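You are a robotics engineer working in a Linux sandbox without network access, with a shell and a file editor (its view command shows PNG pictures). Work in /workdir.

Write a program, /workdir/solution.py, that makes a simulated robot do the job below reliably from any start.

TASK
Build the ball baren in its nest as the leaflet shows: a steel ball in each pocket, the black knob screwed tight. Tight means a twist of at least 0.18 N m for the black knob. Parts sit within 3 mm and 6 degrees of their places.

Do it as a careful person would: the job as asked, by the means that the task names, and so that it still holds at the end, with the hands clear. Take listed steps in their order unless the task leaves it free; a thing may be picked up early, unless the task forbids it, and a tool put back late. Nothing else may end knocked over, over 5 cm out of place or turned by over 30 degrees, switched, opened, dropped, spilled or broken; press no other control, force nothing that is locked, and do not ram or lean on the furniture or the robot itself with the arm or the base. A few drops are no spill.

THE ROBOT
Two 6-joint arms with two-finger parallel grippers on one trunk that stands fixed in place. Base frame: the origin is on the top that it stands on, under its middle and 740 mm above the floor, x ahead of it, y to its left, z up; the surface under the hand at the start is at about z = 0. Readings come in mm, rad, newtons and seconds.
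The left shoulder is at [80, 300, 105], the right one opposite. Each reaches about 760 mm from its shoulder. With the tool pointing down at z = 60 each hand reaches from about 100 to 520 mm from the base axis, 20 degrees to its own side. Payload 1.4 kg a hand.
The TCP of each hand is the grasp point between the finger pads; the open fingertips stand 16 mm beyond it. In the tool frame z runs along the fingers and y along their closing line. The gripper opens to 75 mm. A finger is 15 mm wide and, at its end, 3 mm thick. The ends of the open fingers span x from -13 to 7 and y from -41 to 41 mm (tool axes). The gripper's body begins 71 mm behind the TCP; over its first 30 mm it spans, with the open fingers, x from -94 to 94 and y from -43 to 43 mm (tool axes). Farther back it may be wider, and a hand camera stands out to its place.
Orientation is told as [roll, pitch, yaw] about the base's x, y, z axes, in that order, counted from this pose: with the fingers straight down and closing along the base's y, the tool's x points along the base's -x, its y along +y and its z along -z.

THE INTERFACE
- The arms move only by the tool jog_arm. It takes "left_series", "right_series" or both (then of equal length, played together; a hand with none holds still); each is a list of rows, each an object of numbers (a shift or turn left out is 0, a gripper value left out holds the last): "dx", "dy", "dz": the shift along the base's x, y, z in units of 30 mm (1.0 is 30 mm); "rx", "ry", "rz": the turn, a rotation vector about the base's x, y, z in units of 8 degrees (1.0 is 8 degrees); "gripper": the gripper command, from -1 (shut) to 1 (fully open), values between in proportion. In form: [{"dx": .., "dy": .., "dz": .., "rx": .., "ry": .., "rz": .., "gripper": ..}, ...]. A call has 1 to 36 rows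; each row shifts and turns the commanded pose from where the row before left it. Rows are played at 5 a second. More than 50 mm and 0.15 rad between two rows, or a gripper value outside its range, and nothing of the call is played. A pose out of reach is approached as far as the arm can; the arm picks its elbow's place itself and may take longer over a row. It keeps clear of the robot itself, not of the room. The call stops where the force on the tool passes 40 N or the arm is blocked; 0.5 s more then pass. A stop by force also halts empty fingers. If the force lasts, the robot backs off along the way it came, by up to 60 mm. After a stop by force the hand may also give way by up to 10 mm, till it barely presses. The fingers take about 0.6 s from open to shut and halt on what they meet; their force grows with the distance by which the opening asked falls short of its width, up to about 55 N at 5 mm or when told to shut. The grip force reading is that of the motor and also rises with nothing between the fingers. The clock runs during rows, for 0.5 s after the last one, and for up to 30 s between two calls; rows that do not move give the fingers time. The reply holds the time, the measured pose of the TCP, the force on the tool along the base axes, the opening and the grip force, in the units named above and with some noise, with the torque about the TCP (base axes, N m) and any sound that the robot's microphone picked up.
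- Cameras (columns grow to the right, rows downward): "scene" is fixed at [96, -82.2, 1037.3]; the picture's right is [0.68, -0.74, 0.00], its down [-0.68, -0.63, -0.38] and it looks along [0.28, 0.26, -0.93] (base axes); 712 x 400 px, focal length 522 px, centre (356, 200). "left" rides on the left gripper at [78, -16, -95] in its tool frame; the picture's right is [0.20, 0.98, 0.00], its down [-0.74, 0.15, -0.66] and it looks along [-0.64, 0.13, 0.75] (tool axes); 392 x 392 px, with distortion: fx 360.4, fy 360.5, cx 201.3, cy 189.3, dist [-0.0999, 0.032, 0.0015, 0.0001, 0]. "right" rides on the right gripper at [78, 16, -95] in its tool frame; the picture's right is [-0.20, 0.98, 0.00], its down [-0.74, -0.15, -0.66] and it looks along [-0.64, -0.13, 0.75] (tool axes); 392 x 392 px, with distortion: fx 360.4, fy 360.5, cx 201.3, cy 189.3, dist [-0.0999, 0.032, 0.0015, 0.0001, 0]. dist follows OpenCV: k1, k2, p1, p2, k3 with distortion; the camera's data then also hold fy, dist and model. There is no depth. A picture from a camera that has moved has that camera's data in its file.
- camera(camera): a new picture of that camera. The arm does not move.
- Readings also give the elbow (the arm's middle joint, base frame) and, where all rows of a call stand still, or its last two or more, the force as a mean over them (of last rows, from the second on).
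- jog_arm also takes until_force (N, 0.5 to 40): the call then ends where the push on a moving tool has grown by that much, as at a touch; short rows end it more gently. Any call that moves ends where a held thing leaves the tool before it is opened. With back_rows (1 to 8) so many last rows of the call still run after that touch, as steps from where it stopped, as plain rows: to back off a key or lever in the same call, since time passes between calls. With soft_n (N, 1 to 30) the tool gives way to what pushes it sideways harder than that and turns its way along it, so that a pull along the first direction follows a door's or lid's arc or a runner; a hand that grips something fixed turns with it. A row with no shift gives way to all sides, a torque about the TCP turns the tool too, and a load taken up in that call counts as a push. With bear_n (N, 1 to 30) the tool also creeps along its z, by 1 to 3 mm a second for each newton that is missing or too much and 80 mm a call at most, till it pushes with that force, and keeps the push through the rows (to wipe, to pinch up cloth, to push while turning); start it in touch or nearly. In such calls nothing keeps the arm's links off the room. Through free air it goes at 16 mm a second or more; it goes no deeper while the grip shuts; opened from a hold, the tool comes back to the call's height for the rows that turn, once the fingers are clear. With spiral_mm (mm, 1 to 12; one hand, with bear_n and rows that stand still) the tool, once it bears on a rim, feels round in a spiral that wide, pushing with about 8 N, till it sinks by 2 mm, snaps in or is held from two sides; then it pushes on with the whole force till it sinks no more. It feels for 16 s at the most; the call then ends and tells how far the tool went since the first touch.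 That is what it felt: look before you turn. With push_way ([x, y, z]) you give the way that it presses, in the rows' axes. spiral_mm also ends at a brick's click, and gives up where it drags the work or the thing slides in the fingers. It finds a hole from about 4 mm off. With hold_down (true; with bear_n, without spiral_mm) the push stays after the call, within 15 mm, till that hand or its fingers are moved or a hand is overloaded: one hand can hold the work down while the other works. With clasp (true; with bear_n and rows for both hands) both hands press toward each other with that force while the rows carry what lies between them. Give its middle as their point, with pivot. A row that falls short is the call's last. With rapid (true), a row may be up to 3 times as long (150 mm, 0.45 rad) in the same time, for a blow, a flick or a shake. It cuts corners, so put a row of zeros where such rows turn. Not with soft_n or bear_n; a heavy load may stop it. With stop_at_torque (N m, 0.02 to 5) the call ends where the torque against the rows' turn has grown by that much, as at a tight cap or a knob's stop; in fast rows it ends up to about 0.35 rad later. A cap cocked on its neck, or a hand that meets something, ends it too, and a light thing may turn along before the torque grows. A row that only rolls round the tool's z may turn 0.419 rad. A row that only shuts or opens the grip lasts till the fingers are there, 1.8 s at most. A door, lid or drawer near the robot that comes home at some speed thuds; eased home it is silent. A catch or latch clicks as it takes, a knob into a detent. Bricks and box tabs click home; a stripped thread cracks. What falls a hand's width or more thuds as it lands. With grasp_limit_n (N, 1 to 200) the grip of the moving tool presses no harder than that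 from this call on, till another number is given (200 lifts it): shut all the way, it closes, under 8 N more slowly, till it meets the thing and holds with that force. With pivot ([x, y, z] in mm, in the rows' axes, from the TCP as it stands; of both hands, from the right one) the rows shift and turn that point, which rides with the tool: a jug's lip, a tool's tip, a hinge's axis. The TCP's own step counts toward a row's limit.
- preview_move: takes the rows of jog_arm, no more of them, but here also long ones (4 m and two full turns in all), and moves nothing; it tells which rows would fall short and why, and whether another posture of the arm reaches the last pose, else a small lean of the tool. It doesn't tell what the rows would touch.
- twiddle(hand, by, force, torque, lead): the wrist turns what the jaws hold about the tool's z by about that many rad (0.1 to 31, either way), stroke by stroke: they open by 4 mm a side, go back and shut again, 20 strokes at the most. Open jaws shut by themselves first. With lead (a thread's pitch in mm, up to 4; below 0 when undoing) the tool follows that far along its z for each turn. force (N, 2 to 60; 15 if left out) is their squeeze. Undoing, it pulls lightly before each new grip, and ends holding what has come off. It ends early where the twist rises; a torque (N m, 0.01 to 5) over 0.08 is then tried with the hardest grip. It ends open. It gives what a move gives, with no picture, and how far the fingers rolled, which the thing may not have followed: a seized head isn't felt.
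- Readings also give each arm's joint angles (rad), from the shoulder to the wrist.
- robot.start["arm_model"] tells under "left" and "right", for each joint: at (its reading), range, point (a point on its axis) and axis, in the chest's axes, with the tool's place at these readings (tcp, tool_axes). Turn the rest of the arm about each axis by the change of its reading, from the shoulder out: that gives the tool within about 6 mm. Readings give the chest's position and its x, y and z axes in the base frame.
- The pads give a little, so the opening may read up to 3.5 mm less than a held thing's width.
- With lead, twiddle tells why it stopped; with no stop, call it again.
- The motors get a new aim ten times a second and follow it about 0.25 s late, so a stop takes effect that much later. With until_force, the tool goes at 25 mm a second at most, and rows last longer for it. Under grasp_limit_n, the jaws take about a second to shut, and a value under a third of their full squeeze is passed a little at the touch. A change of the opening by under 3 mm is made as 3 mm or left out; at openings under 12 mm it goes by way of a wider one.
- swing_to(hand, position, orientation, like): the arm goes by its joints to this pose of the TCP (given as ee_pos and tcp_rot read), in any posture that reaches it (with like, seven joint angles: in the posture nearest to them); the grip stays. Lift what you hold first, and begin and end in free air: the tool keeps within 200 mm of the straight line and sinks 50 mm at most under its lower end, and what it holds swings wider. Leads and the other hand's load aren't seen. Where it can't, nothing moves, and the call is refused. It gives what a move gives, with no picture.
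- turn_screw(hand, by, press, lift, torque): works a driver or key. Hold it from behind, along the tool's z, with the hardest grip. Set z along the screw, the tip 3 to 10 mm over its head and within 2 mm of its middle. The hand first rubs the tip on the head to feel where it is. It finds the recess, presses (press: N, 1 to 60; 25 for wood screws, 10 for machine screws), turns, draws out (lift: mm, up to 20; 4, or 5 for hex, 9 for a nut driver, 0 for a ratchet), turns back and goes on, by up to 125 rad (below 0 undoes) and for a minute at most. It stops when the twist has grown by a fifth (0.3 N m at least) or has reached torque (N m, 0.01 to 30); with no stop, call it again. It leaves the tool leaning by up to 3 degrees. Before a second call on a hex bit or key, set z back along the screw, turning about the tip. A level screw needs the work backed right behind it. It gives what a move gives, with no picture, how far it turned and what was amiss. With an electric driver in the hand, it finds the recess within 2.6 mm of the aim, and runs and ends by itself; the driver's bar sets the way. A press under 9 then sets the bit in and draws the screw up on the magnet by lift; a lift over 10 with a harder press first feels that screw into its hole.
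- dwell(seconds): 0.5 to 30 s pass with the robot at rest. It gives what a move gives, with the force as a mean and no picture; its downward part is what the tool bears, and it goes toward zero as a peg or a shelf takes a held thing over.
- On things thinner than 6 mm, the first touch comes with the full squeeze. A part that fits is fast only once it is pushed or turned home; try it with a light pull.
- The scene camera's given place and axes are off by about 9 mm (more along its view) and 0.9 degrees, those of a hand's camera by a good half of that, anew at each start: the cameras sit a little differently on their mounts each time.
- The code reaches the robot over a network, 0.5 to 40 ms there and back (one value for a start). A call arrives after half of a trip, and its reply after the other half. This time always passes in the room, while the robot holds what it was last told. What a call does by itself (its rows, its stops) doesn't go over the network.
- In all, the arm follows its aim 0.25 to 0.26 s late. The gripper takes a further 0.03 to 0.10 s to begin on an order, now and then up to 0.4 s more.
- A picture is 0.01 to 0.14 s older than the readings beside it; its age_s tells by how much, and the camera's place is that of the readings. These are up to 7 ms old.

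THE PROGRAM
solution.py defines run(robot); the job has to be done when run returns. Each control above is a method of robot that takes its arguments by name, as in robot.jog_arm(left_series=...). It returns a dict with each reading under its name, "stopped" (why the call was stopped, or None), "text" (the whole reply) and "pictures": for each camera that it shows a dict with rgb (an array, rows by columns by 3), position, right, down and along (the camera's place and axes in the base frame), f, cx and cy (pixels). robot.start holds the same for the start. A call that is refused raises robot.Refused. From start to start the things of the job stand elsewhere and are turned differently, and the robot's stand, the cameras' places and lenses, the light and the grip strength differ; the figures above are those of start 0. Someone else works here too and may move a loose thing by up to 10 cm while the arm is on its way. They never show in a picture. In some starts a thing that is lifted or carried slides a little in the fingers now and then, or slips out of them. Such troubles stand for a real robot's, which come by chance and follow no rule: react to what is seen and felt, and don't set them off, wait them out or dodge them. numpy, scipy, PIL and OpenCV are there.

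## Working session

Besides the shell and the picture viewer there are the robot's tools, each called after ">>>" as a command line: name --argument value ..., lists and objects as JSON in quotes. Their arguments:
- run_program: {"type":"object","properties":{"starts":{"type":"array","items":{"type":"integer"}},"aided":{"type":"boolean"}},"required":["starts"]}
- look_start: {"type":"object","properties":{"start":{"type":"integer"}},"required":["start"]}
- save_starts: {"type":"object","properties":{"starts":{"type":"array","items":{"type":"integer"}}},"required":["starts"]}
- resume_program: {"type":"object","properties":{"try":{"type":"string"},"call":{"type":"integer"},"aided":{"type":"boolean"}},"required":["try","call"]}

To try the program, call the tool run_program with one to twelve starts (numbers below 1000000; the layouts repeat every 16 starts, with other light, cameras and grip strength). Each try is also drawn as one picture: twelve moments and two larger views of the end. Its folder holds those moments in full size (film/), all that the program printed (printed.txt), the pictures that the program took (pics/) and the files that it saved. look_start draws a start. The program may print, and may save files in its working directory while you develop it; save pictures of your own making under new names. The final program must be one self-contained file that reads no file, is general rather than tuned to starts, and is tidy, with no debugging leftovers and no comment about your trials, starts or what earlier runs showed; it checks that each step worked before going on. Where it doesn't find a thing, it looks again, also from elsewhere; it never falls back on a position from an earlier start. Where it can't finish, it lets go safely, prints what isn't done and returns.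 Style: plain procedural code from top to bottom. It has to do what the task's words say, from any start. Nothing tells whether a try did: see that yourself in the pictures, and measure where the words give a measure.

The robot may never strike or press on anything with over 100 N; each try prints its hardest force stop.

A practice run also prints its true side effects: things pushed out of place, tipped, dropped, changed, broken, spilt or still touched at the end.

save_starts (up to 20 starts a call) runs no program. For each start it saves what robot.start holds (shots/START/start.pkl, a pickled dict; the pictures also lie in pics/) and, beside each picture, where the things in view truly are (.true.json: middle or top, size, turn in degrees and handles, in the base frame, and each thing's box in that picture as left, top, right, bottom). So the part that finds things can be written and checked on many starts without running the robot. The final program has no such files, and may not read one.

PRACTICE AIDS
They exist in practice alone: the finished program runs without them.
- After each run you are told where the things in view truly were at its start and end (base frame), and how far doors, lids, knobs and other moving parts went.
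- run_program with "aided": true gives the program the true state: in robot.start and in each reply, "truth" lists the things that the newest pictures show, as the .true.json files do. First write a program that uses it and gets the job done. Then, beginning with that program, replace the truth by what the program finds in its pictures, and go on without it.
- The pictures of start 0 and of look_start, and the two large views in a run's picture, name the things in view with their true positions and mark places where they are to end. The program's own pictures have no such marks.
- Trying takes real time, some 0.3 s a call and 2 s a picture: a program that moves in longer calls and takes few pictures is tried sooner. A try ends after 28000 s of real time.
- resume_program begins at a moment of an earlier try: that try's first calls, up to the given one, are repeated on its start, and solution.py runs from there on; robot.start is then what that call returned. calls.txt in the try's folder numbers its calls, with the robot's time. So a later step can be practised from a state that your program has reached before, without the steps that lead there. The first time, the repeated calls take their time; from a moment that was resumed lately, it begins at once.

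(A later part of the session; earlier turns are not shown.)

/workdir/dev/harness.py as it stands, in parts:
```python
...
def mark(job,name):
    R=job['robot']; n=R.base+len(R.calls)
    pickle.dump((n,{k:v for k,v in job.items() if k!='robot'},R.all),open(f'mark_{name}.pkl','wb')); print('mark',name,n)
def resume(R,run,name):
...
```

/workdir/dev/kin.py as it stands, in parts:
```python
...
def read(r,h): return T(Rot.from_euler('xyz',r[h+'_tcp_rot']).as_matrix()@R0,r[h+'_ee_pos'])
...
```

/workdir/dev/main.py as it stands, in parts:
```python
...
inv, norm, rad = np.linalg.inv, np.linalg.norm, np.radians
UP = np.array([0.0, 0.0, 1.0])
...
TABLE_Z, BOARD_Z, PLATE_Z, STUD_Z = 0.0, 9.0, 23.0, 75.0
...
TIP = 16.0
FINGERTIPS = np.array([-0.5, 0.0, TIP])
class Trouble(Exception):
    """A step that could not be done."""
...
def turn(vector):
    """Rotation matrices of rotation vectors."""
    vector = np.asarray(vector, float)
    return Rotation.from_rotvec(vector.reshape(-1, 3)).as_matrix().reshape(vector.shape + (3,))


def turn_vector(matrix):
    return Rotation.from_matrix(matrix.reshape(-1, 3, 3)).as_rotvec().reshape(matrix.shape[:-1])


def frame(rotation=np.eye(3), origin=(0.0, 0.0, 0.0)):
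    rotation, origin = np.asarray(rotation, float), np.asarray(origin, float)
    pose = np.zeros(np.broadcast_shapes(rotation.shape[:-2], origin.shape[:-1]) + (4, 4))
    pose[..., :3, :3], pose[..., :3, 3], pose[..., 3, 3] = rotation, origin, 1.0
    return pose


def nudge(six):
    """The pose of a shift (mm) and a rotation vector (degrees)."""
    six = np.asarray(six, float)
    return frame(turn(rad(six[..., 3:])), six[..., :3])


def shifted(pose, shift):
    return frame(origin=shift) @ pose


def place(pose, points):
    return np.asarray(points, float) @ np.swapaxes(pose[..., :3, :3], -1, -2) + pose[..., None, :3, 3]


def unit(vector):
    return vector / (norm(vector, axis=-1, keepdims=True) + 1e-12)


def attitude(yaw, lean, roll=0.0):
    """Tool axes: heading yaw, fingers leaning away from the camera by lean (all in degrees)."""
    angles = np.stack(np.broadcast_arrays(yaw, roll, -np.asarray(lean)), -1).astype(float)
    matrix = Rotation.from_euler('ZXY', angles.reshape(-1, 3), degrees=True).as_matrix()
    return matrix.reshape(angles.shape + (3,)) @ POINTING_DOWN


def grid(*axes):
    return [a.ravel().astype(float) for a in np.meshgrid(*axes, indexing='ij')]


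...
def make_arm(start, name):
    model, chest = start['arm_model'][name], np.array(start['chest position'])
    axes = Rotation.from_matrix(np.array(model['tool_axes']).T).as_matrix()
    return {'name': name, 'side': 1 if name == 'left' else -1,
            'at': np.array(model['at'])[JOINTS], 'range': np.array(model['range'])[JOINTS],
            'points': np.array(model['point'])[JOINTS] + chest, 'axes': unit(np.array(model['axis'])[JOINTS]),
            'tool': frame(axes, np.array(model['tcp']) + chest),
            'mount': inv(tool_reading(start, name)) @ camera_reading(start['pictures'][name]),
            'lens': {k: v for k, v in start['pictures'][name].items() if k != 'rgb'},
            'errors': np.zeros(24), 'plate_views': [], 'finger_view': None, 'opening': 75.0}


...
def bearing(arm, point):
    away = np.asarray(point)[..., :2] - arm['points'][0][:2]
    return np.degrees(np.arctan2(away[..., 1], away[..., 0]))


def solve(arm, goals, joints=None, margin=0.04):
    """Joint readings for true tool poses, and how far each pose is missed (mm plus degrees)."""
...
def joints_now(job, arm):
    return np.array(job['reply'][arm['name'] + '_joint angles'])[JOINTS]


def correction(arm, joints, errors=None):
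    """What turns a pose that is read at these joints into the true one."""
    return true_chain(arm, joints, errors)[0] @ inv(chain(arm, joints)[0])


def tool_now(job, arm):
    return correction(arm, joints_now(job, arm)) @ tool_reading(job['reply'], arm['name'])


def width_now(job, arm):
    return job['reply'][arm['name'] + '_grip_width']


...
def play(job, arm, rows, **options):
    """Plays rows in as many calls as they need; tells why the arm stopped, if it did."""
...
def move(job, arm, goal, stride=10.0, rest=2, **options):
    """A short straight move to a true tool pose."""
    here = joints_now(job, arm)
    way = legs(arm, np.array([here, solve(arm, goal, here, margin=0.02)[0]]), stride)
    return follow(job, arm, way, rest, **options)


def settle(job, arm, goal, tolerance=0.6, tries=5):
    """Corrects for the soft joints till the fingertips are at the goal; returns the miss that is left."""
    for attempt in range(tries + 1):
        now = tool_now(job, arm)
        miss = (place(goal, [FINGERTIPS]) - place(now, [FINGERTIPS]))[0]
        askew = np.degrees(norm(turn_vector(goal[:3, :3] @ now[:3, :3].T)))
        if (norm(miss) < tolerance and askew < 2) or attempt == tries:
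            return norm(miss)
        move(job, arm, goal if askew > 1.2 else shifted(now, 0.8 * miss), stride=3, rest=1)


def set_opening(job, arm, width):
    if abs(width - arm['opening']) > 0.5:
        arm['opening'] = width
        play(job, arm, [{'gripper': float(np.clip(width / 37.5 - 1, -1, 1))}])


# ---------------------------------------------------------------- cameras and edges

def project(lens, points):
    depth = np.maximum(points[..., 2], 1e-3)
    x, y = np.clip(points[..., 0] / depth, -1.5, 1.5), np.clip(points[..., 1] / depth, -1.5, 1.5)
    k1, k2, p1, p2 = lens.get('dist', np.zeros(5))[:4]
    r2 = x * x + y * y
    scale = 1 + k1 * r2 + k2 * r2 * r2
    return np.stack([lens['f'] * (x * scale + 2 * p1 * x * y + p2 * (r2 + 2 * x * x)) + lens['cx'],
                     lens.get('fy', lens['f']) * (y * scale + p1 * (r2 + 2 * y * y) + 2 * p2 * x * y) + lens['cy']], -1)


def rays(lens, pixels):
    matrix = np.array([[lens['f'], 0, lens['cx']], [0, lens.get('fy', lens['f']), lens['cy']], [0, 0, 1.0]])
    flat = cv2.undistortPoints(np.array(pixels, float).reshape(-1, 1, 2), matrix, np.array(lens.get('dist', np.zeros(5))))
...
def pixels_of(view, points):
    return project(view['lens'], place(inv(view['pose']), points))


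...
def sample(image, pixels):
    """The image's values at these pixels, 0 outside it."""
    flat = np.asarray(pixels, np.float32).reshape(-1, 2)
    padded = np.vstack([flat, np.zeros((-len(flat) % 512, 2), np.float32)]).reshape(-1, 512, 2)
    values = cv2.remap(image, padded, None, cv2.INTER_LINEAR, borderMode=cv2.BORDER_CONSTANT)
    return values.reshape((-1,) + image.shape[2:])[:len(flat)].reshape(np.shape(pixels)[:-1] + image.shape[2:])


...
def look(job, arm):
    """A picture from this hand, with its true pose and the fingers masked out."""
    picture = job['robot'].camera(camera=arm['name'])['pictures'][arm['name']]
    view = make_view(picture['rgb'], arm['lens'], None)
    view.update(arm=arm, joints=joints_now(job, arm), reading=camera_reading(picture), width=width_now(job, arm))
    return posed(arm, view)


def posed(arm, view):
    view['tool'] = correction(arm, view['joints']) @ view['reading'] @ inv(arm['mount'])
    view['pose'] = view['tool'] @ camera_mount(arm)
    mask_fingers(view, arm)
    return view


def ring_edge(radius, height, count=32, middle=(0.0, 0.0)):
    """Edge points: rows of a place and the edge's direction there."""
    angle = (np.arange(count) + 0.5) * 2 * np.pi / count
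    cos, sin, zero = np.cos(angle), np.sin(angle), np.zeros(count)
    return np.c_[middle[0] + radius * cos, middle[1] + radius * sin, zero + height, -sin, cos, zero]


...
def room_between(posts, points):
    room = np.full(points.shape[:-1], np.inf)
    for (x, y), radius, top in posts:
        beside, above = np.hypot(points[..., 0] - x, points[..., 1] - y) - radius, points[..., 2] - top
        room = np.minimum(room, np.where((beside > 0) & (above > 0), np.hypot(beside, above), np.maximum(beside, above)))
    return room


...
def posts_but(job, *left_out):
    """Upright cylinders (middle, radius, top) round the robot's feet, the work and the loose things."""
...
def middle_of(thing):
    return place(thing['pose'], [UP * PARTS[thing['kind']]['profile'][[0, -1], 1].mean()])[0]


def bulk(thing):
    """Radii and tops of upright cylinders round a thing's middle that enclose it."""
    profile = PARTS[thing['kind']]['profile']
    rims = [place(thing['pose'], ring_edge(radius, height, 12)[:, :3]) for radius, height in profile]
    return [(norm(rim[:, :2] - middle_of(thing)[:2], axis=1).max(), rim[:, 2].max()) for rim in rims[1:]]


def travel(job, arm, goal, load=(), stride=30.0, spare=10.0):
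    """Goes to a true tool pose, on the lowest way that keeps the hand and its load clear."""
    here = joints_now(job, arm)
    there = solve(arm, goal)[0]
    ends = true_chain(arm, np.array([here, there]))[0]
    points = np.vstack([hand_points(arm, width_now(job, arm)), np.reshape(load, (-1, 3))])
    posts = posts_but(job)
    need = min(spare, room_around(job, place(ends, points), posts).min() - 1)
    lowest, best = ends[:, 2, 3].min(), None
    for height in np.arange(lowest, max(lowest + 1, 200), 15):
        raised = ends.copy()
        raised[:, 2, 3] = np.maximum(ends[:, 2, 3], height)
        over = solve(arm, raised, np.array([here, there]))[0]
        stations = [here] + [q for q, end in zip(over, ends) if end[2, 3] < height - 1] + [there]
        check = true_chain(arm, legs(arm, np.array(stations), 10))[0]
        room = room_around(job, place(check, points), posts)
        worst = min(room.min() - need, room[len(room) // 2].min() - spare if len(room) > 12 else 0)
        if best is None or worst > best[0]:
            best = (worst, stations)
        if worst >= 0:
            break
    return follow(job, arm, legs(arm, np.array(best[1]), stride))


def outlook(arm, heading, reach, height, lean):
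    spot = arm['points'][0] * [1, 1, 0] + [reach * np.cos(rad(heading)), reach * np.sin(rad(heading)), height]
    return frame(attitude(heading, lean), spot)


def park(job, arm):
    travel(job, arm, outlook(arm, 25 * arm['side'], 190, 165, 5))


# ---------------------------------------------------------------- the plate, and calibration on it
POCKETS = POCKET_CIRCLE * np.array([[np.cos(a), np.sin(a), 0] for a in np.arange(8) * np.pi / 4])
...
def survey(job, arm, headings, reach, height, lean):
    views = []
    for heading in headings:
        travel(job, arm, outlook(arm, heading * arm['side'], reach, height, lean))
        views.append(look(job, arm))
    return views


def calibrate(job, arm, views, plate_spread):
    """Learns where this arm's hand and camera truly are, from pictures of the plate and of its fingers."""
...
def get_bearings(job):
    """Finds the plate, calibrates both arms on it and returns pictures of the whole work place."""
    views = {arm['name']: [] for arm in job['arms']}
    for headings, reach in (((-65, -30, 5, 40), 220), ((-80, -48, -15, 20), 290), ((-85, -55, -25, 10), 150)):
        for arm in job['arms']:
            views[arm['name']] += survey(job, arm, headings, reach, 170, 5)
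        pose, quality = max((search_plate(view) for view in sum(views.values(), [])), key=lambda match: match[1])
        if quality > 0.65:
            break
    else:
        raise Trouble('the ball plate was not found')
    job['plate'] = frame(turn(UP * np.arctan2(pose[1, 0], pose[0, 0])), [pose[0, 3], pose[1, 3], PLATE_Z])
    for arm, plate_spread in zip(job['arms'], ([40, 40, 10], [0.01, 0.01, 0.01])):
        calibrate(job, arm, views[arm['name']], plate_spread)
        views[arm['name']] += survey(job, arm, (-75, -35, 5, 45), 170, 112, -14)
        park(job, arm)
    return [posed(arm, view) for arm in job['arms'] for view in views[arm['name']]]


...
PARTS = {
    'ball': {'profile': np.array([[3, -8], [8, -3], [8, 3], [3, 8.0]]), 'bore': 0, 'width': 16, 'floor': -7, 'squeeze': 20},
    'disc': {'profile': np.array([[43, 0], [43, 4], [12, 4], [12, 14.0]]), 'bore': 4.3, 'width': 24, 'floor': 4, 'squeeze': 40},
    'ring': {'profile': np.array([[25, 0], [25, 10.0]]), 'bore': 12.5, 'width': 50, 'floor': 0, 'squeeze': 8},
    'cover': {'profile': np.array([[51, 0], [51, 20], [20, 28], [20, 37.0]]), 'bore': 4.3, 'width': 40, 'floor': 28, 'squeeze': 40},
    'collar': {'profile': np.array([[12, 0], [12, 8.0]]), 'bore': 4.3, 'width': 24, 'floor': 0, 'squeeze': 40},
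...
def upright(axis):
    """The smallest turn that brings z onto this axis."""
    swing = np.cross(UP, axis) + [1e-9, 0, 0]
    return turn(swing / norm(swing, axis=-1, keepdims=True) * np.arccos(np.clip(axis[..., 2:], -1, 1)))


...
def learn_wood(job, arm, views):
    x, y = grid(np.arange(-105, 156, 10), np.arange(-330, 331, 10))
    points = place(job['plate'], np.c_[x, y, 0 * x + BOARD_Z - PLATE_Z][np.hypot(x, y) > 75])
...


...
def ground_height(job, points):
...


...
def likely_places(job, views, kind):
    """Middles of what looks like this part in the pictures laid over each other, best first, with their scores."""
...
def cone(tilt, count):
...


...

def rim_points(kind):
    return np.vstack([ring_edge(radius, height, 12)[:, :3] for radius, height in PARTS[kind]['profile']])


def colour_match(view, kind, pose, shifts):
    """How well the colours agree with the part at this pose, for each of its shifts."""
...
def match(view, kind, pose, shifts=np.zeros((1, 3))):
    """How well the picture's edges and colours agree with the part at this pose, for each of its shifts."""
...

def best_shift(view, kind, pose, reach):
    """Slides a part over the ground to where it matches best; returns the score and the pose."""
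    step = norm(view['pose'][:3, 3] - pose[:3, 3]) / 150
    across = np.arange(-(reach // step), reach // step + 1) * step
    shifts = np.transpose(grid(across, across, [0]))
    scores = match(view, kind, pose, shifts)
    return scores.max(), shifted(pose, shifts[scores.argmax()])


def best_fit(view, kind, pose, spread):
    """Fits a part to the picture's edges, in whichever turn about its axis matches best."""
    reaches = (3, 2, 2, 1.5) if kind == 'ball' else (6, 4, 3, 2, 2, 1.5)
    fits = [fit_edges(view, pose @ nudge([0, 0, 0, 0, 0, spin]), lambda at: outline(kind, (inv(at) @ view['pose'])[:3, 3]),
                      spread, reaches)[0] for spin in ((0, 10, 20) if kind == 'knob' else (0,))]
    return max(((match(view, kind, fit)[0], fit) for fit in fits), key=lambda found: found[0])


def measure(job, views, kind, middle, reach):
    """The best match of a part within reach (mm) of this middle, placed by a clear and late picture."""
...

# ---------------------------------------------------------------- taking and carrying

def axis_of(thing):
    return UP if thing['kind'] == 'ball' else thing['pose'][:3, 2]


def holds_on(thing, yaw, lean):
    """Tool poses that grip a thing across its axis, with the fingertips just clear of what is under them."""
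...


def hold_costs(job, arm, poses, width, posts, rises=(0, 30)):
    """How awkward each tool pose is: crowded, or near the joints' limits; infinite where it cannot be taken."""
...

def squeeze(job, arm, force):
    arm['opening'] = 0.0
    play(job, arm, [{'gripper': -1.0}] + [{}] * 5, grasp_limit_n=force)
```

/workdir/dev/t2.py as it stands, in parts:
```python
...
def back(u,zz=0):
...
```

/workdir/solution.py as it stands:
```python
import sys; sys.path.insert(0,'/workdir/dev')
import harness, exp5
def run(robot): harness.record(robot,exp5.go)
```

```bash
cd /workdir/dev; python3 - <<'E'
s=open('main.py').read()

a=s.index("def settle("); b=s.index("def set_opening(")
s=s[:a]+'''def settle(job, arm, goal, tolerance=0.6, tries=5):
    """Corrects for the soft joints till the fingertips are at the goal; returns the miss that is left."""
    start, asked = place(tool_now(job, arm), [FINGERTIPS])[0], np.zeros(3)
    for attempt in range(tries + 1):
        now = tool_now(job, arm)
        tips = place(now, [FINGERTIPS])[0]
        miss = place(goal, [FINGERTIPS])[0] - tips
        askew = np.degrees(norm(turn_vector(goal[:3, :3] @ now[:3, :3].T)))
        blocked = norm(start + asked - tips) > 5
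        if (norm(miss) < tolerance and askew < 2) or blocked or attempt == tries:
            return norm(miss)
        share = 1.0 if askew > 1.2 or norm(miss) > 3 else 0.8
        move(job, arm, goal if askew > 1.2 else shifted(now, share * miss), stride=3, rest=1, until_force=14)
        asked += share * miss


def rise(job, arm, height):
    """Goes straight up till the fingertips are at this height, leaning the hand as far as its reach demands."""
    for _ in range(3):
        now = tool_now(job, arm)
        tips = place(now, [FINGERTIPS])[0]
        if tips[2] > height - 4:
            return
        tips[2] = height
        outward = unit(np.cross(tips - arm['points'][0], UP))
        rotations = turn(np.multiply.outer(rad(np.arange(0, 30, 2.0)), outward)) @ now[:3, :3]
        goals = frame(rotations, tips - rotations @ FINGERTIPS)
        move(job, arm, goals[np.argmax(solve(arm, goals, np.tile(joints_now(job, arm), (len(goals), 1)))[1] < 0.5)], 6)


'''+s[b:]

a=s.index("def best_shift("); b=s.index("def best_fit(")
s=s[:a]+'''def best_shift(view, kind, pose, reach, ways=np.eye(3)[:2]):
    """Slides a part along two ways to where it matches best; returns the score and the pose."""
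    step = norm(view['pose'][:3, 3] - pose[:3, 3]) / 150
    across = np.arange(-(reach // step), reach // step + 1) * step
    shifts = np.transpose(grid(across, across)) @ ways
    scores = match(view, kind, pose, shifts)
    return scores.max(), shifted(pose, shifts[scores.argmax()])


'''+s[b:]
s=s.replace("np.vstack([ring_edge(radius, height, 12)[:, :3] for radius, height in PARTS[kind]['profile']])\n\n\ndef colour","np.vstack([ring_edge(radius, height, count)[:, :3] for radius, height in PARTS[kind]['profile']])\n\n\ndef colour").replace("def rim_points(kind):","def rim_points(kind, count=12):")

s=s.replace('''        calibrate(job, arm, views[arm['name']], plate_spread)
        views[arm['name']] += survey(job, arm, (-75, -35, 5, 45), 170, 112, -14)
        park(job, arm)
''','''        calibrate(job, arm, views[arm['name']], plate_spread)
        learn_wood(job, arm, [posed(arm, view) for view in views[arm['name']]])
        views[arm['name']] += survey(job, arm, (-75, -35, 5, 45), 170, 112, -14)
''')
s=s.replace('''    return [posed(arm, view) for arm in job['arms'] for view in views[arm['name']]]''','''    return sum(views.values(), [])''')
s=s.replace('''    """Goes to a true tool pose, on the lowest way that keeps the hand and its load clear."""
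''','''    """Goes to a true tool pose, on the lowest way that keeps the hand and its load clear."""
    for other in job['arms']:
        if other is not arm and not other['parked']:
            park(job, other)
    arm['parked'] = False
''')
s=s.replace('''    travel(job, arm, outlook(arm, 25 * arm['side'], 190, 165, 5))
''','''    travel(job, arm, outlook(arm, 25 * arm['side'], 190, 165, 5))
    arm['parked'] = True
''')
s=s.replace("'opening': 75.0}","'opening': 75.0, 'parked': True}")

s=s.replace('''

# ---------------------------------------------------------------- taking and carrying
''','''

def clearest(views, kind, middle, count):
    """The pictures that show most of a part at this place, and from nearest."""
    rim = middle + ring_edge(PARTS[kind]['profile'][:, 0].max(), 0, 16)[:, :3]
    worth = [sample(view['free'], pixels_of(view, rim)).mean() / norm(view['pose'][:3, 3] - middle) for view in views]
    return [views[i] for i in np.argsort(worth)[-count:] if worth[i] >= 0.5 * max(worth)]


def take_stock(job, views):
    """Lists the loose balls and parts that these pictures show."""
    job['things'] = []
    for kind in job['unmounted']:
        found = [measure(job, clearest(views, kind, middle, 2), kind, middle, 25)
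                 for middle, _ in likely_places(job, views, kind)[:5 if kind == 'knob' else 2]]
        job['things'] += sorted((thing for thing in found if thing['score'] > 0.5), key=lambda thing: thing['score'])[-1:]
    for middle, score in likely_places(job, views, 'ball'):
        doubtful = score < 0.55 and any(norm(middle - spot) < 10 for spot in job['no_ball'])
        if score > 0.2 and not doubtful and len(loose(job, 'ball')) < sum(~job['filled']):
            job['things'].append({'kind': 'ball', 'pose': frame(origin=middle), 'score': score})


def loose(job, kind):
    return [thing for thing in job['things'] if thing['kind'] == kind]


def forget(job, thing):
    job['things'] = [other for other in job['things'] if other is not thing]


def look_again(job):
    """Surveys the work place anew, from other places each time."""
    job['surveys'] += 1
    twist, views = (0, 12, -12)[job['surveys'] % 3], []
    for arm in sorted(job['arms'], key=lambda arm: arm['parked']):
        set_opening(job, arm, 75)
        views += survey(job, arm, np.array([-75, -50, -25, 0, 30]) + twist, 300 + twist, 165, 5)
        views += survey(job, arm, np.array([45, 5, -35, -70]) - twist, 170, 112, -14 + abs(twist))
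    take_stock(job, views)


# ---------------------------------------------------------------- taking and carrying

SWINGS, LEANS = grid(np.arange(-105, 106, 15), np.arange(-20, 41, 5))
PLAIN_COSTS = 0.15 * np.abs(LEANS - 6) + 0.02 * np.abs(SWINGS)
''')
s=s.replace('''def squeeze(job, arm, force):''','''def plan_hold(job, thing, onward):
    """The best arm, yaw and lean to take a thing with; onward(arm) adds the cost of what follows."""
    plans = []
    for arm in job['arms']:
        yaws = bearing(arm, middle_of(thing)) + SWINGS
        costs = hold_costs(job, arm, holds_on(thing, yaws, LEANS), PARTS[thing['kind']]['width'] + 14, posts_but(job, thing))
        if np.isfinite(costs).any():
            costs += PLAIN_COSTS + onward(arm) + 0.5 * arm['parked']
        for name, spot, yaw in job['failed_holds']:
            costs += 15 * (name == arm['name']) * (norm(spot - middle_of(thing)) < 12) * (np.abs(yaws - yaw) < 25)
        plans.append((costs.min(), arm, yaws[costs.argmin()], LEANS[costs.argmin()]))
    cost, arm, yaw, lean = min(plans, key=lambda plan: plan[0])
    return (arm, yaw, lean) if np.isfinite(cost) else None


def look_at(job, arm, middle, distance, yaw, lean):
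    """A picture with this place above the fingertips, taken as near to this yaw and lean as the arm allows."""
    yaws = bearing(arm, middle) + SWINGS
    rotations = attitude(yaws, LEANS)
    spot = arm['mount'][:3, 3] * [1, 0, 1] + distance * np.array([-np.sin(rad(29)), 0, np.cos(rad(29))])
    poses = frame(rotations, middle - rotations @ spot)
    costs = hold_costs(job, arm, poses, arm['opening'], [(at, r + 5, top + 5) for at, r, top in posts_but(job)], (0,))
    costs += 0.1 * np.abs(yaws - yaw) + 0.1 * np.abs(LEANS - lean)
    if np.isfinite(costs.min()):
        travel(job, arm, poses[costs.argmin()])
    return look(job, arm)


def examine(job, arm, thing, yaw, lean):
    """Looks at a thing from close by and notes where it lies; tells whether it is there."""
    kind, middle = thing['kind'], middle_of(thing)
    radius = PARTS[kind]['profile'][:, 0].max()
    aside = -55 * np.sign(yaw - bearing(arm, middle) + 1e-6)
    on_a_step = np.ptp(ground_height(job, middle + ring_edge(14, 0, 12)[:, :3])) > 0
    swings = (-aside, aside, 0) if kind == 'knob' else (aside, 0) if on_a_step else (0,)
    set_opening(job, arm, PARTS[kind]['width'] + 14)
    views = [look_at(job, arm, middle, 145 + radius, yaw + swing, lean) for swing in swings]
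    for reach in (9, 30):
        found = measure(job, views, kind, middle, reach)
        if found['score'] > (0.85 if kind == 'ball' else 0.65) and (reach > 9 or norm(middle_of(found) - middle) < 8):
            thing.update(found)
            return True
    return False


def holding(job, arm, kind):
    return -6 < width_now(job, arm) - PARTS[kind]['width'] < 4


def grasp(job, arm, thing, hold):
    """Comes down on a thing and grips it; returns its pose in the tool's axes, or None with the hand drawn back."""
    kind = thing['kind']
    clear = max(top for _, top in bulk(thing)) + 12
    set_opening(job, arm, PARTS[kind]['width'] + 14)
    travel(job, arm, shifted(hold, (clear - place(hold, [FINGERTIPS])[0, 2]) * UP))
    settle(job, arm, shifted(hold, (clear - 6 - place(hold, [FINGERTIPS])[0, 2]) * UP), 2.5, 2)
    move(job, arm, shifted(hold, 2 * UP), 4, until_force=12)
    if settle(job, arm, hold, 1.0, 4) < 3:
        squeeze(job, arm, PARTS[kind]['squeeze'])
        if holding(job, arm, kind):
            forget(job, thing)
            grip = inv(tool_now(job, arm)) @ thing['pose']
            return shifted(grip, -place(inv(tool_now(job, arm)), [middle_of(thing)])[0] * [0, 1, 0])
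    set_opening(job, arm, PARTS[kind]['width'] + 14)
    rise(job, arm, clear)
    return None


def fetch(job, kind, onward):
    """Finds a thing of this kind and lifts it; returns the arm and the grip, or None after a miss."""
    if not loose(job, kind):
        look_again(job)
    if not loose(job, kind):
        return None
    thing = loose(job, kind)[0]
    plan = plan_hold(job, thing, onward)
    for _ in range(3):
        if plan is None or not examine(job, plan[0], thing, *plan[1:]):
            job['no_ball'] += [middle_of(thing)] * (kind == 'ball')
            forget(job, thing)
            return None
        seen_by, plan = plan[0], plan_hold(job, thing, onward)
        if plan is not None and plan[0] is seen_by:
            arm, yaw, lean = plan
            grip = grasp(job, arm, thing, holds_on(thing, yaw, lean))
            if grip is None:
                job['failed_holds'].append((arm['name'], middle_of(thing), yaw))
                return None
            rise(job, arm, place(tool_now(job, arm), [FINGERTIPS])[0, 2] + 20)
            if holding(job, arm, kind):
                return arm, grip
            job['things'].append(thing)
            return None
    return None


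def squeeze(job, arm, force):''')
s+='''

# ---------------------------------------------------------------- the balls

def pocket_holds(job, arm, pocket, ball_in_tool):
    """Tool poses that hold a ball over a pocket with the fingertips just clear of the plate, and their costs."""
    spot = place(job['plate'], POCKETS)[pocket]
    rotations = attitude(bearing(arm, spot) + SWINGS, LEANS)
    poses = frame(rotations, spot - rotations @ ball_in_tool)
    poses[:, 2, 3] += PLATE_Z + 1.5 - place(poses, [[-6, 0, TIP], [5, 0, TIP]])[:, :, 2].min(1)
    posts = posts_but(job, job) + [(job['plate'][:2, 3], 4, STUD_Z), (job['plate'][:2, 3], 12, 28)]
    posts += [(other[:2], 6, 27.5) for other in place(job['plate'], POCKETS)[job['filled']]]
    return poses, hold_costs(job, arm, poses, 24, posts, (0, 30)) + PLAIN_COSTS


def read_pockets(job, view):
    """Notes which pockets hold a ball, of those that this picture shows clear of the stud; returns those."""
    middles = place(job['plate'], POCKETS) - 3 * UP
    sight = middles[:, None] + (view['pose'][:3, 3] - middles)[:, None] * np.linspace(0, 1, 120)[:, None]
    hidden = room_between([(job['plate'][:2, 3], 4, STUD_Z)], sight).min(1) < 8
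    rims = pixels_of(view, middles[:, None] + ring_edge(6, 6, 8)[:, :3])
    shown = ~hidden & (sample(view['free'], rims).min(1) > 0.9)
    shine = colour_match(view, 'ball', frame(origin=middles.mean(0)), middles - middles.mean(0))
    job['filled'][shown] = shine[shown] > 0.55
    return shown


def check_pockets(job, arm):
    """Looks at the plate till each pocket has been seen."""
    set_opening(job, arm, 75)
    middle, seen = job['plate'][:3, 3], np.zeros(len(POCKETS), bool)
    for swing in (-35, 35, 0, 70):
        seen |= read_pockets(job, look_at(job, arm, middle, 215, bearing(arm, middle) + swing, 10))
        if seen.all():
            return


def put_ball(job):
    """Brings one ball to an empty pocket."""
    empty = np.flatnonzero(~job['filled'])
    taken = fetch(job, 'ball', lambda arm: min(pocket_holds(job, arm, empty[0], FINGERTIPS + [0, 0, -6])[1].min(), 60))
    if taken is None:
        return
    arm, grip = taken
    for pocket in empty:
        poses, costs = pocket_holds(job, arm, pocket, grip[:3, 3])
        if np.isfinite(costs.min()):
            break
    else:
        return set_aside(job, arm, 'ball', grip)
    goal = poses[costs.argmin()]
    travel(job, arm, shifted(goal, 25 * UP), place(grip, rim_points('ball')))
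    if holding(job, arm, 'ball'):
        move(job, arm, shifted(goal, 2 * UP), 5, until_force=12)
        settle(job, arm, goal, 1.2, 3)
    set_opening(job, arm, 24)
    rise(job, arm, 58)
    job['filled'][pocket] = True
    read_pockets(job, look(job, arm))


def fill_pockets(job):
    for _ in range(24):
        put_ball(job)
        if job['filled'].all():
            check_pockets(job, nearest_arm(job))
        if job['filled'].all():
            return
    raise Trouble('%d pockets are still empty' % sum(~job['filled']))


def nearest_arm(job):
    return min(job['arms'], key=lambda arm: norm(job['plate'][:2, 3] - arm['points'][0][:2]) + 120 * arm['parked'])


# ---------------------------------------------------------------- the parts on the stud

# Heights of each part's underside: where it meets the tight spot of its way down, and where it comes to rest.
ENTRY_AND_SEAT = {'disc': (75, 28), 'ring': (42, 32), 'cover': (57, 23), 'collar': (75, 60), 'knob': (75, 68)}
OVER_STUD = STUD_Z + 9


def on_stud(job, height, turns=0.0):
    return job['plate'] @ frame(turn(np.multiply.outer(rad(turns), UP)), (height - PLATE_Z) * UP)


def stud_costs(job, arm, kind):
    """The cost of each hold at the stud; where the arm cannot use it there, that of passing the part on."""
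    seat = ENTRY_AND_SEAT[kind][1]
    poses = holds_on({'kind': kind, 'pose': on_stud(job, seat)}, bearing(arm, job['plate'][:3, 3]) + SWINGS, LEANS)
    costs = hold_costs(job, arm, poses, PARTS[kind]['width'] + 10, [], (0, OVER_STUD - seat)) + 0.02 * np.abs(SWINGS)
    return np.array([min(costs[LEANS == lean].min(), 60) for lean in LEANS])


def best_turn(job, arm, kind, grip, spot, rises):
    """The tool pose that holds a part upright at this spot most easily, or None."""
    poses = frame(turn(np.multiply.outer(rad(np.arange(0, 360, 10.0)), UP)), spot) @ inv(grip)
    swings = (np.degrees(np.arctan2(-poses[:, 0, 1], poses[:, 1, 1])) - bearing(arm, spot) + 180) % 360 - 180
    costs = hold_costs(job, arm, poses, PARTS[kind]['width'] + 10, posts_but(job, job), rises) + 0.02 * np.abs(swings)
    return poses[costs.argmin()] if np.isfinite(costs.min()) else None


def measure_grip(job, arm, kind, grip):
    """How the part sits in the fingers now, in which it may have slid or swung; None if it is not seen."""
    view = look(job, arm)
    pads = frame(origin=FINGERTIPS + [0, 0, -4])
    tried = [best_shift(view, kind, view['tool'] @ pads @ nudge([0, 0, 0, 0, swing, 0]) @ inv(pads) @ grip, 8,
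                        view['tool'][:3, [0, 2]].T) + (abs(swing),) for swing in (0, -7, 7, -15, 15, -24, 24, -35, 35)]
    tried.sort(key=lambda way: 0.003 * way[2] - way[0])
    starts = [view['tool'] @ grip] + [pose for _, pose, _ in tried[:2]]
    score, pose = max((best_fit(view, kind, pose, [2, 2, 2, 3, 3, 3]) for pose in starts), key=lambda fit: fit[0])
    return inv(view['tool']) @ pose if score > 0.55 else None


def underside(job, arm, grip):
    return (tool_now(job, arm) @ grip)[2, 3]


def at_height(pose, grip, height):
    return shifted(pose, (height - (pose @ grip)[2, 3]) * UP)


def feel_for_hole(job, arm):
    down = inv(correction(arm, joints_now(job, arm)))[:3, :3] @ -UP
    play(job, arm, [{}] * 3, bear_n=6, spiral_mm=4, push_way=[float(x) for x in down])


def bring_over_stud(job, arm, kind, grip):
    """Carries a part over the stud; returns its measured grip and the tool pose that holds it on the stud's axis."""
    seat = ENTRY_AND_SEAT[kind][1]
    for measured in (False, True):
        goal = best_turn(job, arm, kind, grip, on_stud(job, seat)[:3, 3], (0, OVER_STUD - seat))
        if goal is None:
            return set_aside(job, arm, kind, grip)
        travel(job, arm, at_height(goal, grip, OVER_STUD), place(grip, rim_points(kind, 30)))
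        if not holding(job, arm, kind):
            return None
        if not measured:
            seen = measure_grip(job, arm, kind, grip)
            grip = grip if seen is None else seen
    return grip, goal


def slide_on(job, arm, kind, grip, goal):
    """Lowers a held part along the stud and lets it go; keeps hold and returns False if it will not go down."""
    entry, seat = ENTRY_AND_SEAT[kind]
    if entry < STUD_Z - 20:
        settle(job, arm, at_height(goal, grip, min(STUD_Z + 3, underside(job, arm, grip))), 1.5)
    move(job, arm, at_height(goal, grip, entry + 4), 5, until_force=10)
    settle(job, arm, at_height(goal, grip, entry + 1.5), 0.4, 7)
    move(job, arm, shifted(tool_now(job, arm), -7.5 * UP), 1.5)
    if underside(job, arm, grip) > entry - 2.5:
        move(job, arm, shifted(tool_now(job, arm), 2 * UP), 1.5)
        feel_for_hole(job, arm)
    if underside(job, arm, grip) > entry - 2.5:
        return False
    for _ in range(3):
        if underside(job, arm, grip) > seat + 1.2:
            move(job, arm, at_height(goal, grip, seat - 1), 3, until_force=10)
    set_opening(job, arm, PARTS[kind]['width'] + 10)
    rise(job, arm, STUD_Z + 10)
    return True


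def find_on_stud(job, arm, kind):
    """The part as it sits on the stud, at whatever height and tilt, or None if it is not there."""
    seat, middle = ENTRY_AND_SEAT[kind][1], job['plate'][:3, 3]
    radius, height = PARTS[kind]['profile'].max(0)
    yaw = np.degrees(np.arctan2(-tool_now(job, arm)[0, 1], tool_now(job, arm)[1, 1]))
    view = look_at(job, arm, on_stud(job, seat + height)[:3, 3], 160 + radius, yaw, 10)
    rises = np.multiply.outer(np.arange(-3, STUD_Z - seat, 0.7), UP)
    flat = on_stud(job, seat)
    fits = [best_fit(view, kind, shifted(flat, rises[match(view, kind, flat, rises).argmax()]), [0.3, 0.3, 2, 2, 2, 5])]
    if fits[0][0] < 0.8:
        tried = [best_shift(view, kind, frame(upright(axis), middle + (seat - PLATE_Z + lift) * UP), PARTS[kind]['bore'])
                 for axis in [UP] + cone(10, 8) + cone(22, 10) for lift in (3, 8, 13)]
        fits += [best_fit(view, kind, pose, [2, 2, 3, 4, 4, 4]) for _, pose in sorted(tried, key=lambda way: -way[0])[:3]]
    score, pose = max(fits, key=lambda fit: fit[0])
    return {'kind': kind, 'pose': pose, 'score': score} if score > 0.6 else None


def seated(job, thing):
    off = thing['pose'][:3, 3] - on_stud(job, ENTRY_AND_SEAT[thing['kind']][1])[:3, 3]
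    return norm(off) < 2.5 and axis_of(thing)[2] > np.cos(rad(5))


def set_aside(job, arm, kind, grip):
    raise Trouble('set aside')


def mount(job, kind):
    """Puts a part on the stud and sees that it has gone all the way down."""
    for _ in range(10):
        taken = fetch(job, kind, lambda arm: stud_costs(job, arm, kind))
        if taken is None:
            continue
        arm, grip = taken
        over = bring_over_stud(job, arm, kind, grip)
        if over is not None and not slide_on(job, arm, kind, *over):
            raise Trouble('blocked')
        thing = find_on_stud(job, arm, kind)
        if thing is not None and seated(job, thing):
            job['unmounted'].remove(kind)
            job['stack'] += bulk(thing)
            return
    raise Trouble('the %s is not on the stud' % kind)


def new_job(robot):
    return {'robot': robot, 'reply': robot.start, 'arms': [make_arm(robot.start, name) for name in ('left', 'right')],
            'plate': None, 'stack': [(68, PLATE_Z + 5), (10, STUD_Z)], 'things': [], 'filled': np.zeros(len(POCKETS), bool),
            'unmounted': ['disc', 'ring', 'cover', 'collar', 'knob'], 'no_ball': [], 'failed_holds': [], 'surveys': 0}
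'''
open('main.py','w').write(s)
E
cat > trace.py <<'E'
E
rm trace.py
cat > devlog.py <<'E'
"""Development only: prints what the steps do."""
from harness import *
from main import *
def tr(job,name):
    R=job['robot']
    P=[t for t in R.all if t['name']=='ball plate']
    if not P or not R.truth: return ''
    T=job['plate']@inv(frame(origin=[*P[0]['centre'][:2],23]))
    return [(place(T,[t['centre']])[0],t['tilt']) for t in R.truth if t['name'].endswith(name)]
def near(job,th):
    L=tr(job,th['kind'])
    if not L: return ''
    c,t=min(L,key=lambda x:norm(x[0]-middle_of(th))); return 'err %s t%d'%(middle_of(th)-c,t)
def th(t): return None if t is None else '%s %s t%.0f s%.2f'%(t['kind'],middle_of(t).round().astype(int),np.degrees(np.arccos(axis_of(t)[2])),t.get('score',0))
LOG=[]
def wrap(name,fn,loud=lambda r,*a:False):
    f=getattr(M,name)
    def g(*a,**k):
        r=f(*a,**k)
        try:
            m=fn(r,*a,**k); job=a[0]; line='%d %s %s'%(job['robot'].base+len(job['robot'].calls),name,m)
            if m is not None:
                open('log.txt','a').write(line+'\n')
                if loud(r,*a): print(line)
        except Exception as e: print('log error',name,e)
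        return r
    setattr(M,name,g)
def ww(job,arm): return width_now(job,arm)
def dg(g0,g): d=inv(g0)@g; return '%s %s'%(g[:3,3]-g0[:3,3],np.degrees(turn_vector(d[:3,:3])))
wrap('take_stock',lambda r,job,v:'; '.join(th(t) for t in job['things']),lambda r,job,v:job['surveys']>0 and 0)
wrap('look_again',lambda r,job:[t['kind'] for t in job['things']],lambda *a:True)
wrap('fit_arm',lambda r,job,arm,s:'%s n%d %.2f %s'%(arm['name'],len(arm['plate_views']),r,arm['errors'][:6]) if len(arm['plate_views'])>3 else None,lambda r,*a:r>1.2)
wrap('examine',lambda r,job,arm,t,y,l:'%s %s %s %s'%(arm['name'],r,th(t),near(job,t)),lambda r,*a:not r)
wrap('grasp',lambda r,job,arm,t,h:'%s %s w%.1f'%(t['kind'],None if r is None else r[:3,3],ww(job,arm)),lambda r,*a:r is None)
wrap('play',lambda r,job,arm,rows,**k:(r[:110] if r else None) or ([x for x in job['reply'] if 'reach' in x] or None),lambda r,*a:not r or 'left the' in r or 'touch' not in r and 'grown' not in r)
wrap('read_pockets',lambda r,job,v:''.join('-' if not s else 'o' if f else '.' for s,f in zip(r,job['filled'])))
wrap('measure_grip',lambda r,job,arm,k,g:'%s %s'%(k,None if r is None else dg(g,r)),lambda r,job,arm,k,g:r is None or norm(r[:3,3]-g[:3,3])>3)
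wrap('feel_for_hole',lambda r,job,arm:job['reply']['stopped'] or job['reply']['text'][:200],lambda *a:True)
wrap('slide_on',lambda r,job,arm,k,g,G:'%s %s'%(k,r),lambda r,*a:not r)
wrap('find_on_stud',lambda r,job,arm,k:'%s %s %s'%(th(r),None if r is None else r['pose'][:3,3]-job['plate'][:3,3]*[1,1,0],'' if r is None else near(job,r)),lambda r,job,*a:r is None or not seated(job,r))
wrap('settle',lambda r,job,arm,g,tol=.6,*a:'%.1f'%r if r>tol*1.5 else None)
E
cat > exp6.py <<'E'
from devlog import *
def go(R):
    job=new_job(R)
    for arm in job['arms']: park(job,arm)
    M.take_stock(job,M.get_bearings(job)); mark(job,'found')
    M.fill_pockets(job); mark(job,'balls')
    for k in ('disc','ring','cover','collar'): M.mount(job,k); mark(job,k)
E
sed -i 's/exp5/exp6/g' ../solution.py
sed -i "s/open(f'mark_{name}.pkl','wb')); print('mark',name,n)/open(f'mark_{name}.pkl','wb')); open('log.txt','a').write(f'mark {name} {n}\\\\n')/" harness.py
sed -i "s/'squeeze': 8}/'squeeze': 15}/" main.py
python3 -c "import exp6"; grep -n "def mark" -A2 harness.py
```

```text
16:def mark(job,name):
17-    R=job['robot']; n=R.base+len(R.calls)
18-    pickle.dump((n,{k:v for k,v in job.items() if k!='robot'},R.all),open(f'mark_{name}.pkl','wb')); open('log.txt','a').write(f'mark {name} {n}\n')
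```

>>> run_program --starts '[17,5]' --aided true

```text
start 17: the program ran to its end; ended at 955 s after 544 calls; force stops 0; side effects: none; picture: runs/013_start17/film.png
truly, at the start (base frame, mm): steel ball middle [218.0, 153.0, 17.0], turned -54.0 degrees; steel ball middle [174.0, 159.0, 8.0], turned -88.0 degrees; steel ball middle [202.0, 246.0, 17.0], turned -178.0 degrees; steel ball middle [240.0, 259.0, 17.0], turned -90.0 degrees; steel ball middle [403.0, 255.0, 17.0], turned -77.0 degrees; steel ball middle [326.0, 306.0, 17.0], turned 152.0 degrees; steel ball middle [318.0, 266.0, 17.0], turned -73.0 degrees; steel ball middle [293.0, 352.0, 8.0], turned 15.0 degrees; white thrust disc middle [373.0, 118.0, 16.0], turned 88.0 degrees; red cushion ring middle [470.0, 279.0, 12.0], turned 78.0 degrees; beech cover middle [399.0, -222.0, 28.0], turned 94.0 degrees; brass collar middle [167.0, 16.0, 4.0], turned -179.0 degrees; black knob middle [294.0, -151.0, 25.0], turned -90.0 degrees; yellow t-shirt middle [422.0, -497.0, 35.0], its own corners (two of the hem, then the upper outer ends) [[345.0, -504.0, 5.0], [417.0, -495.0, 6.0], [473.0, -598.0, 5.0], [368.0, -422.0, 5.0]], the middle of its top edge [508.0, -521.0, 9.0], 21% lying open; washing tub middle [420.0, -510.0, 43.0], turned -90.0 degrees; baren work board middle [325.0, -10.0, 10.0], turned -90.0 degrees
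truly, at the end (base frame, mm): steel ball middle [276.0, -33.0, 20.0], turned 158.0 degrees; steel ball middle [323.0, -34.0, 20.0], turned -106.0 degrees; steel ball middle [267.0, -9.0, 20.0], turned -3.0 degrees; steel ball middle [277.0, 14.0, 20.0], turned -3.0 degrees; steel ball middle [299.0, -43.0, 20.0], turned -128.0 degrees; steel ball middle [301.0, 23.0, 20.0], turned 104.0 degrees; steel ball middle [324.0, 12.0, 20.0], turned 166.0 degrees; steel ball middle [333.0, -11.0, 20.0], turned -56.0 degrees; white thrust disc middle [373.0, 118.0, 16.0], turned 88.0 degrees; red cushion ring middle [470.0, 279.0, 12.0], turned 78.0 degrees; beech cover middle [399.0, -222.0, 28.0], turned 93.0 degrees; brass collar middle [167.0, 16.0, 4.0], turned -179.0 degrees; black knob middle [294.0, -151.0, 25.0], turned -90.0 degrees; ball plate middle [300.0, -10.0, 44.0], turned -92.0 degrees; baren work board middle [325.0, -10.0, 10.0], turned -90.0 degrees; yellow t-shirt middle [422.0, -497.0, 35.0], its own corners (two of the hem, then the upper outer ends) [[345.0, -504.0, 5.0], [417.0, -495.0, 6.0], [473.0, -598.0, 5.0], [368.0, -422.0, 5.0]], the middle of its top edge [508.0, -521.0, 9.0], 21% lying open
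140 grasp ball None w30.3
144 examine right False ball [173 158   8] t0 s1.30 err [ 1.4 -0.5 -0. ] t7
251 look_again ['disc', 'ring', 'cover', 'collar', 'knob', 'ball']
311 look_again ['disc', 'ring', 'cover', 'collar', 'knob', 'ball']
315 examine left False ball [ 285 -152   17] t0 s0.41 err [ -11.2 -107.4   -3. ] t16
353 look_again ['disc', 'ring', 'cover', 'collar', 'knob', 'ball']
357 examine left False ball [370 585   8] t0 s0.37 err [ 73.4 564.1 -12. ] t35
395 look_again ['disc', 'ring', 'cover', 'collar', 'knob', 'ball']
404 play stopped in row 1 (left hand): the held thing left the tool; the commanded pose is now the measured one
406 grasp ball None w29.9
416 play stopped in row 4 (left hand): the held thing left the tool; the commanded pose is now the measured one
418 grasp ball None w29.9
429 grasp ball None w29.9
439 grasp ball None w30.3
457 grasp ball None w29.9
470 grasp ball None w29.9
488 grasp ball None w29.6
515 grasp ball None w30.3
523 grasp ball None w30.6
534 grasp ball None w29.9
544 grasp ball None w29.9
Traceback (most recent call last):
  File "/workdir/dev/harness.py", line 30, in record
    try: fn(R)
         ~~^^^
  File "/workdir/dev/exp6.py", line 6, in go
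    M.fill_pockets(job); mark(job,'balls')
    ~~~~~~~~~~~~~~^^^^^
  File "/workdir/dev/main.py", line 1127, in fill_pockets
    raise Trouble('%d pockets are still empty' % sum(~job['filled']))
main.Trouble: 1 pockets are still empty
cpu 60 s

start 5: the program ran to its end; ended at 128 s after 79 calls; force stops 0; side effects: none; picture: runs/013_start5/film.png
truly, at the start (base frame, mm): steel ball middle [238.0, -10.0, 17.0], turned 146.0 degrees; steel ball middle [293.0, -23.0, 17.0], turned -157.0 degrees; steel ball middle [224.0, 135.0, 8.0], turned -159.0 degrees; steel ball middle [306.0, 122.0, 17.0], turned 154.0 degrees; steel ball middle [446.0, 187.0, 17.0], turned 169.0 degrees; steel ball middle [342.0, 159.0, 17.0], turned 115.0 degrees; steel ball middle [368.0, 213.0, 17.0], turned 85.0 degrees; steel ball middle [469.0, 238.0, 8.0], turned 139.0 degrees; white thrust disc middle [470.0, -86.0, 16.0], turned -70.0 degrees; red cushion ring middle [508.0, 177.0, 14.0], turned 40.0 degrees; beech cover middle [453.0, -266.0, 28.0], turned 134.0 degrees; brass collar middle [269.0, -123.0, 13.0], turned -80.0 degrees; black knob middle [167.0, -181.0, 16.0], turned 2.0 degrees; ball plate middle [350.0, -110.0, 44.0], turned -90.0 degrees; baren work board middle [375.0, -110.0, 10.0], turned -90.0 degrees; ball baren leaflet middle [638.0, -110.0, 133.0], turned -90.0 degrees
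truly, at the end (base frame, mm): steel ball middle [238.0, -10.0, 17.0], turned 146.0 degrees; steel ball middle [293.0, -23.0, 17.0], turned -157.0 degrees; steel ball middle [224.0, 135.0, 8.0], turned -159.0 degrees; steel ball middle [306.0, 122.0, 17.0], turned 154.0 degrees; steel ball middle [446.0, 187.0, 17.0], turned 169.0 degrees; steel ball middle [342.0, 159.0, 17.0], turned 115.0 degrees; steel ball middle [368.0, 213.0, 17.0], turned 85.0 degrees; steel ball middle [469.0, 238.0, 8.0], turned 139.0 degrees; white thrust disc middle [470.0, -86.0, 16.0], turned -70.0 degrees; red cushion ring middle [508.0, 177.0, 14.0], turned 40.0 degrees; beech cover middle [453.0, -266.0, 28.0], turned 134.0 degrees; brass collar middle [269.0, -123.0, 13.0], turned -80.0 degrees; black knob middle [167.0, -181.0, 16.0], turned 2.0 degrees; yellow t-shirt middle [472.0, -597.0, 35.0], its own corners (two of the hem, then the upper outer ends) [[395.0, -604.0, 5.0], [467.0, -595.0, 6.0], [523.0, -698.0, 5.0], [418.0, -522.0, 5.0]], the middle of its top edge [558.0, -621.0, 9.0], 21% lying open; washing tub middle [470.0, -610.0, 43.0], turned -90.0 degrees; ball plate middle [350.0, -110.0, 44.0], turned -90.0 degrees
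Traceback (most recent call last):
  File "/workdir/dev/harness.py", line 30, in record
    try: fn(R)
         ~~^^^
  File "/workdir/dev/exp6.py", line 6, in go
    M.fill_pockets(job); mark(job,'balls')
    ~~~~~~~~~~~~~~^^^^^
  File "/workdir/dev/main.py", line 1122, in fill_pockets
    put_ball(job)
    ~~~~~~~~^^^^^
  File "/workdir/dev/main.py", line 1099, in put_ball
    taken = fetch(job, 'ball', lambda arm: min(pocket_holds(job, arm, empty[0], FINGERTIPS + [0, 0, -6])[1].min(), 60))
  File "/workdir/dev/main.py", line 1037, in fetch
    if plan is None or not examine(job, plan[0], thing, *plan[1:]):
                           ~~~~~~~^^^^^^^^^^^^^^^^^^^^^^^^^^^^^^^^
  File "/workdir/dev/devlog.py", line 19, in g
    r=f(*a,**k)
  File "/workdir/dev/main.py", line 996, in examine
    views = [look_at(job, arm, middle, 145 + radius, yaw + swing, lean) for swing in swings]
             ~~~~~~~^^^^^^^^^^^^^^^^^^^^^^^^^^^^^^^^^^^^^^^^^^^^^^^^^^^
  File "/workdir/dev/main.py", line 984, in look_at
    travel(job, arm, poses[costs.argmin()])
    ~~~~~~^^^^^^^^^^^^^^^^^^^^^^^^^^^^^^^^^
  File "/workdir/dev/main.py", line 531, in travel
    return follow(job, arm, legs(arm, np.array(best[1]), stride))
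  File "/workdir/dev/main.py", line 208, in follow
    return play(job, arm, rows_between(poses) + [{}] * rest, **options)
  File "/workdir/dev/devlog.py", line 19, in g
    r=f(*a,**k)
  File "/workdir/dev/main.py", line 181, in play
    job['reply'] = job['robot'].jog_arm(**{arm['name'] + '_series': rows[first:first + 36]}, **options)
                   ~~~~~~~~~~~~~~~~~~~~^^^^^^^^^^^^^^^^^^^^^^^^^^^^^^^^^^^^^^^^^^^^^^^^^^^^^^^^^^^^^^^^
  File "/workdir/dev/harness.py", line 12, in f
    r=getattr(s._r,k)(**kw); s.calls.append((k,kw,{a:b for a,b in r.items() if a!='text' or r.get('stopped') or k not in('jog_arm','camera')}))
Refused: row 20 steps farther than a row can; nothing moved
cpu 14 s
```

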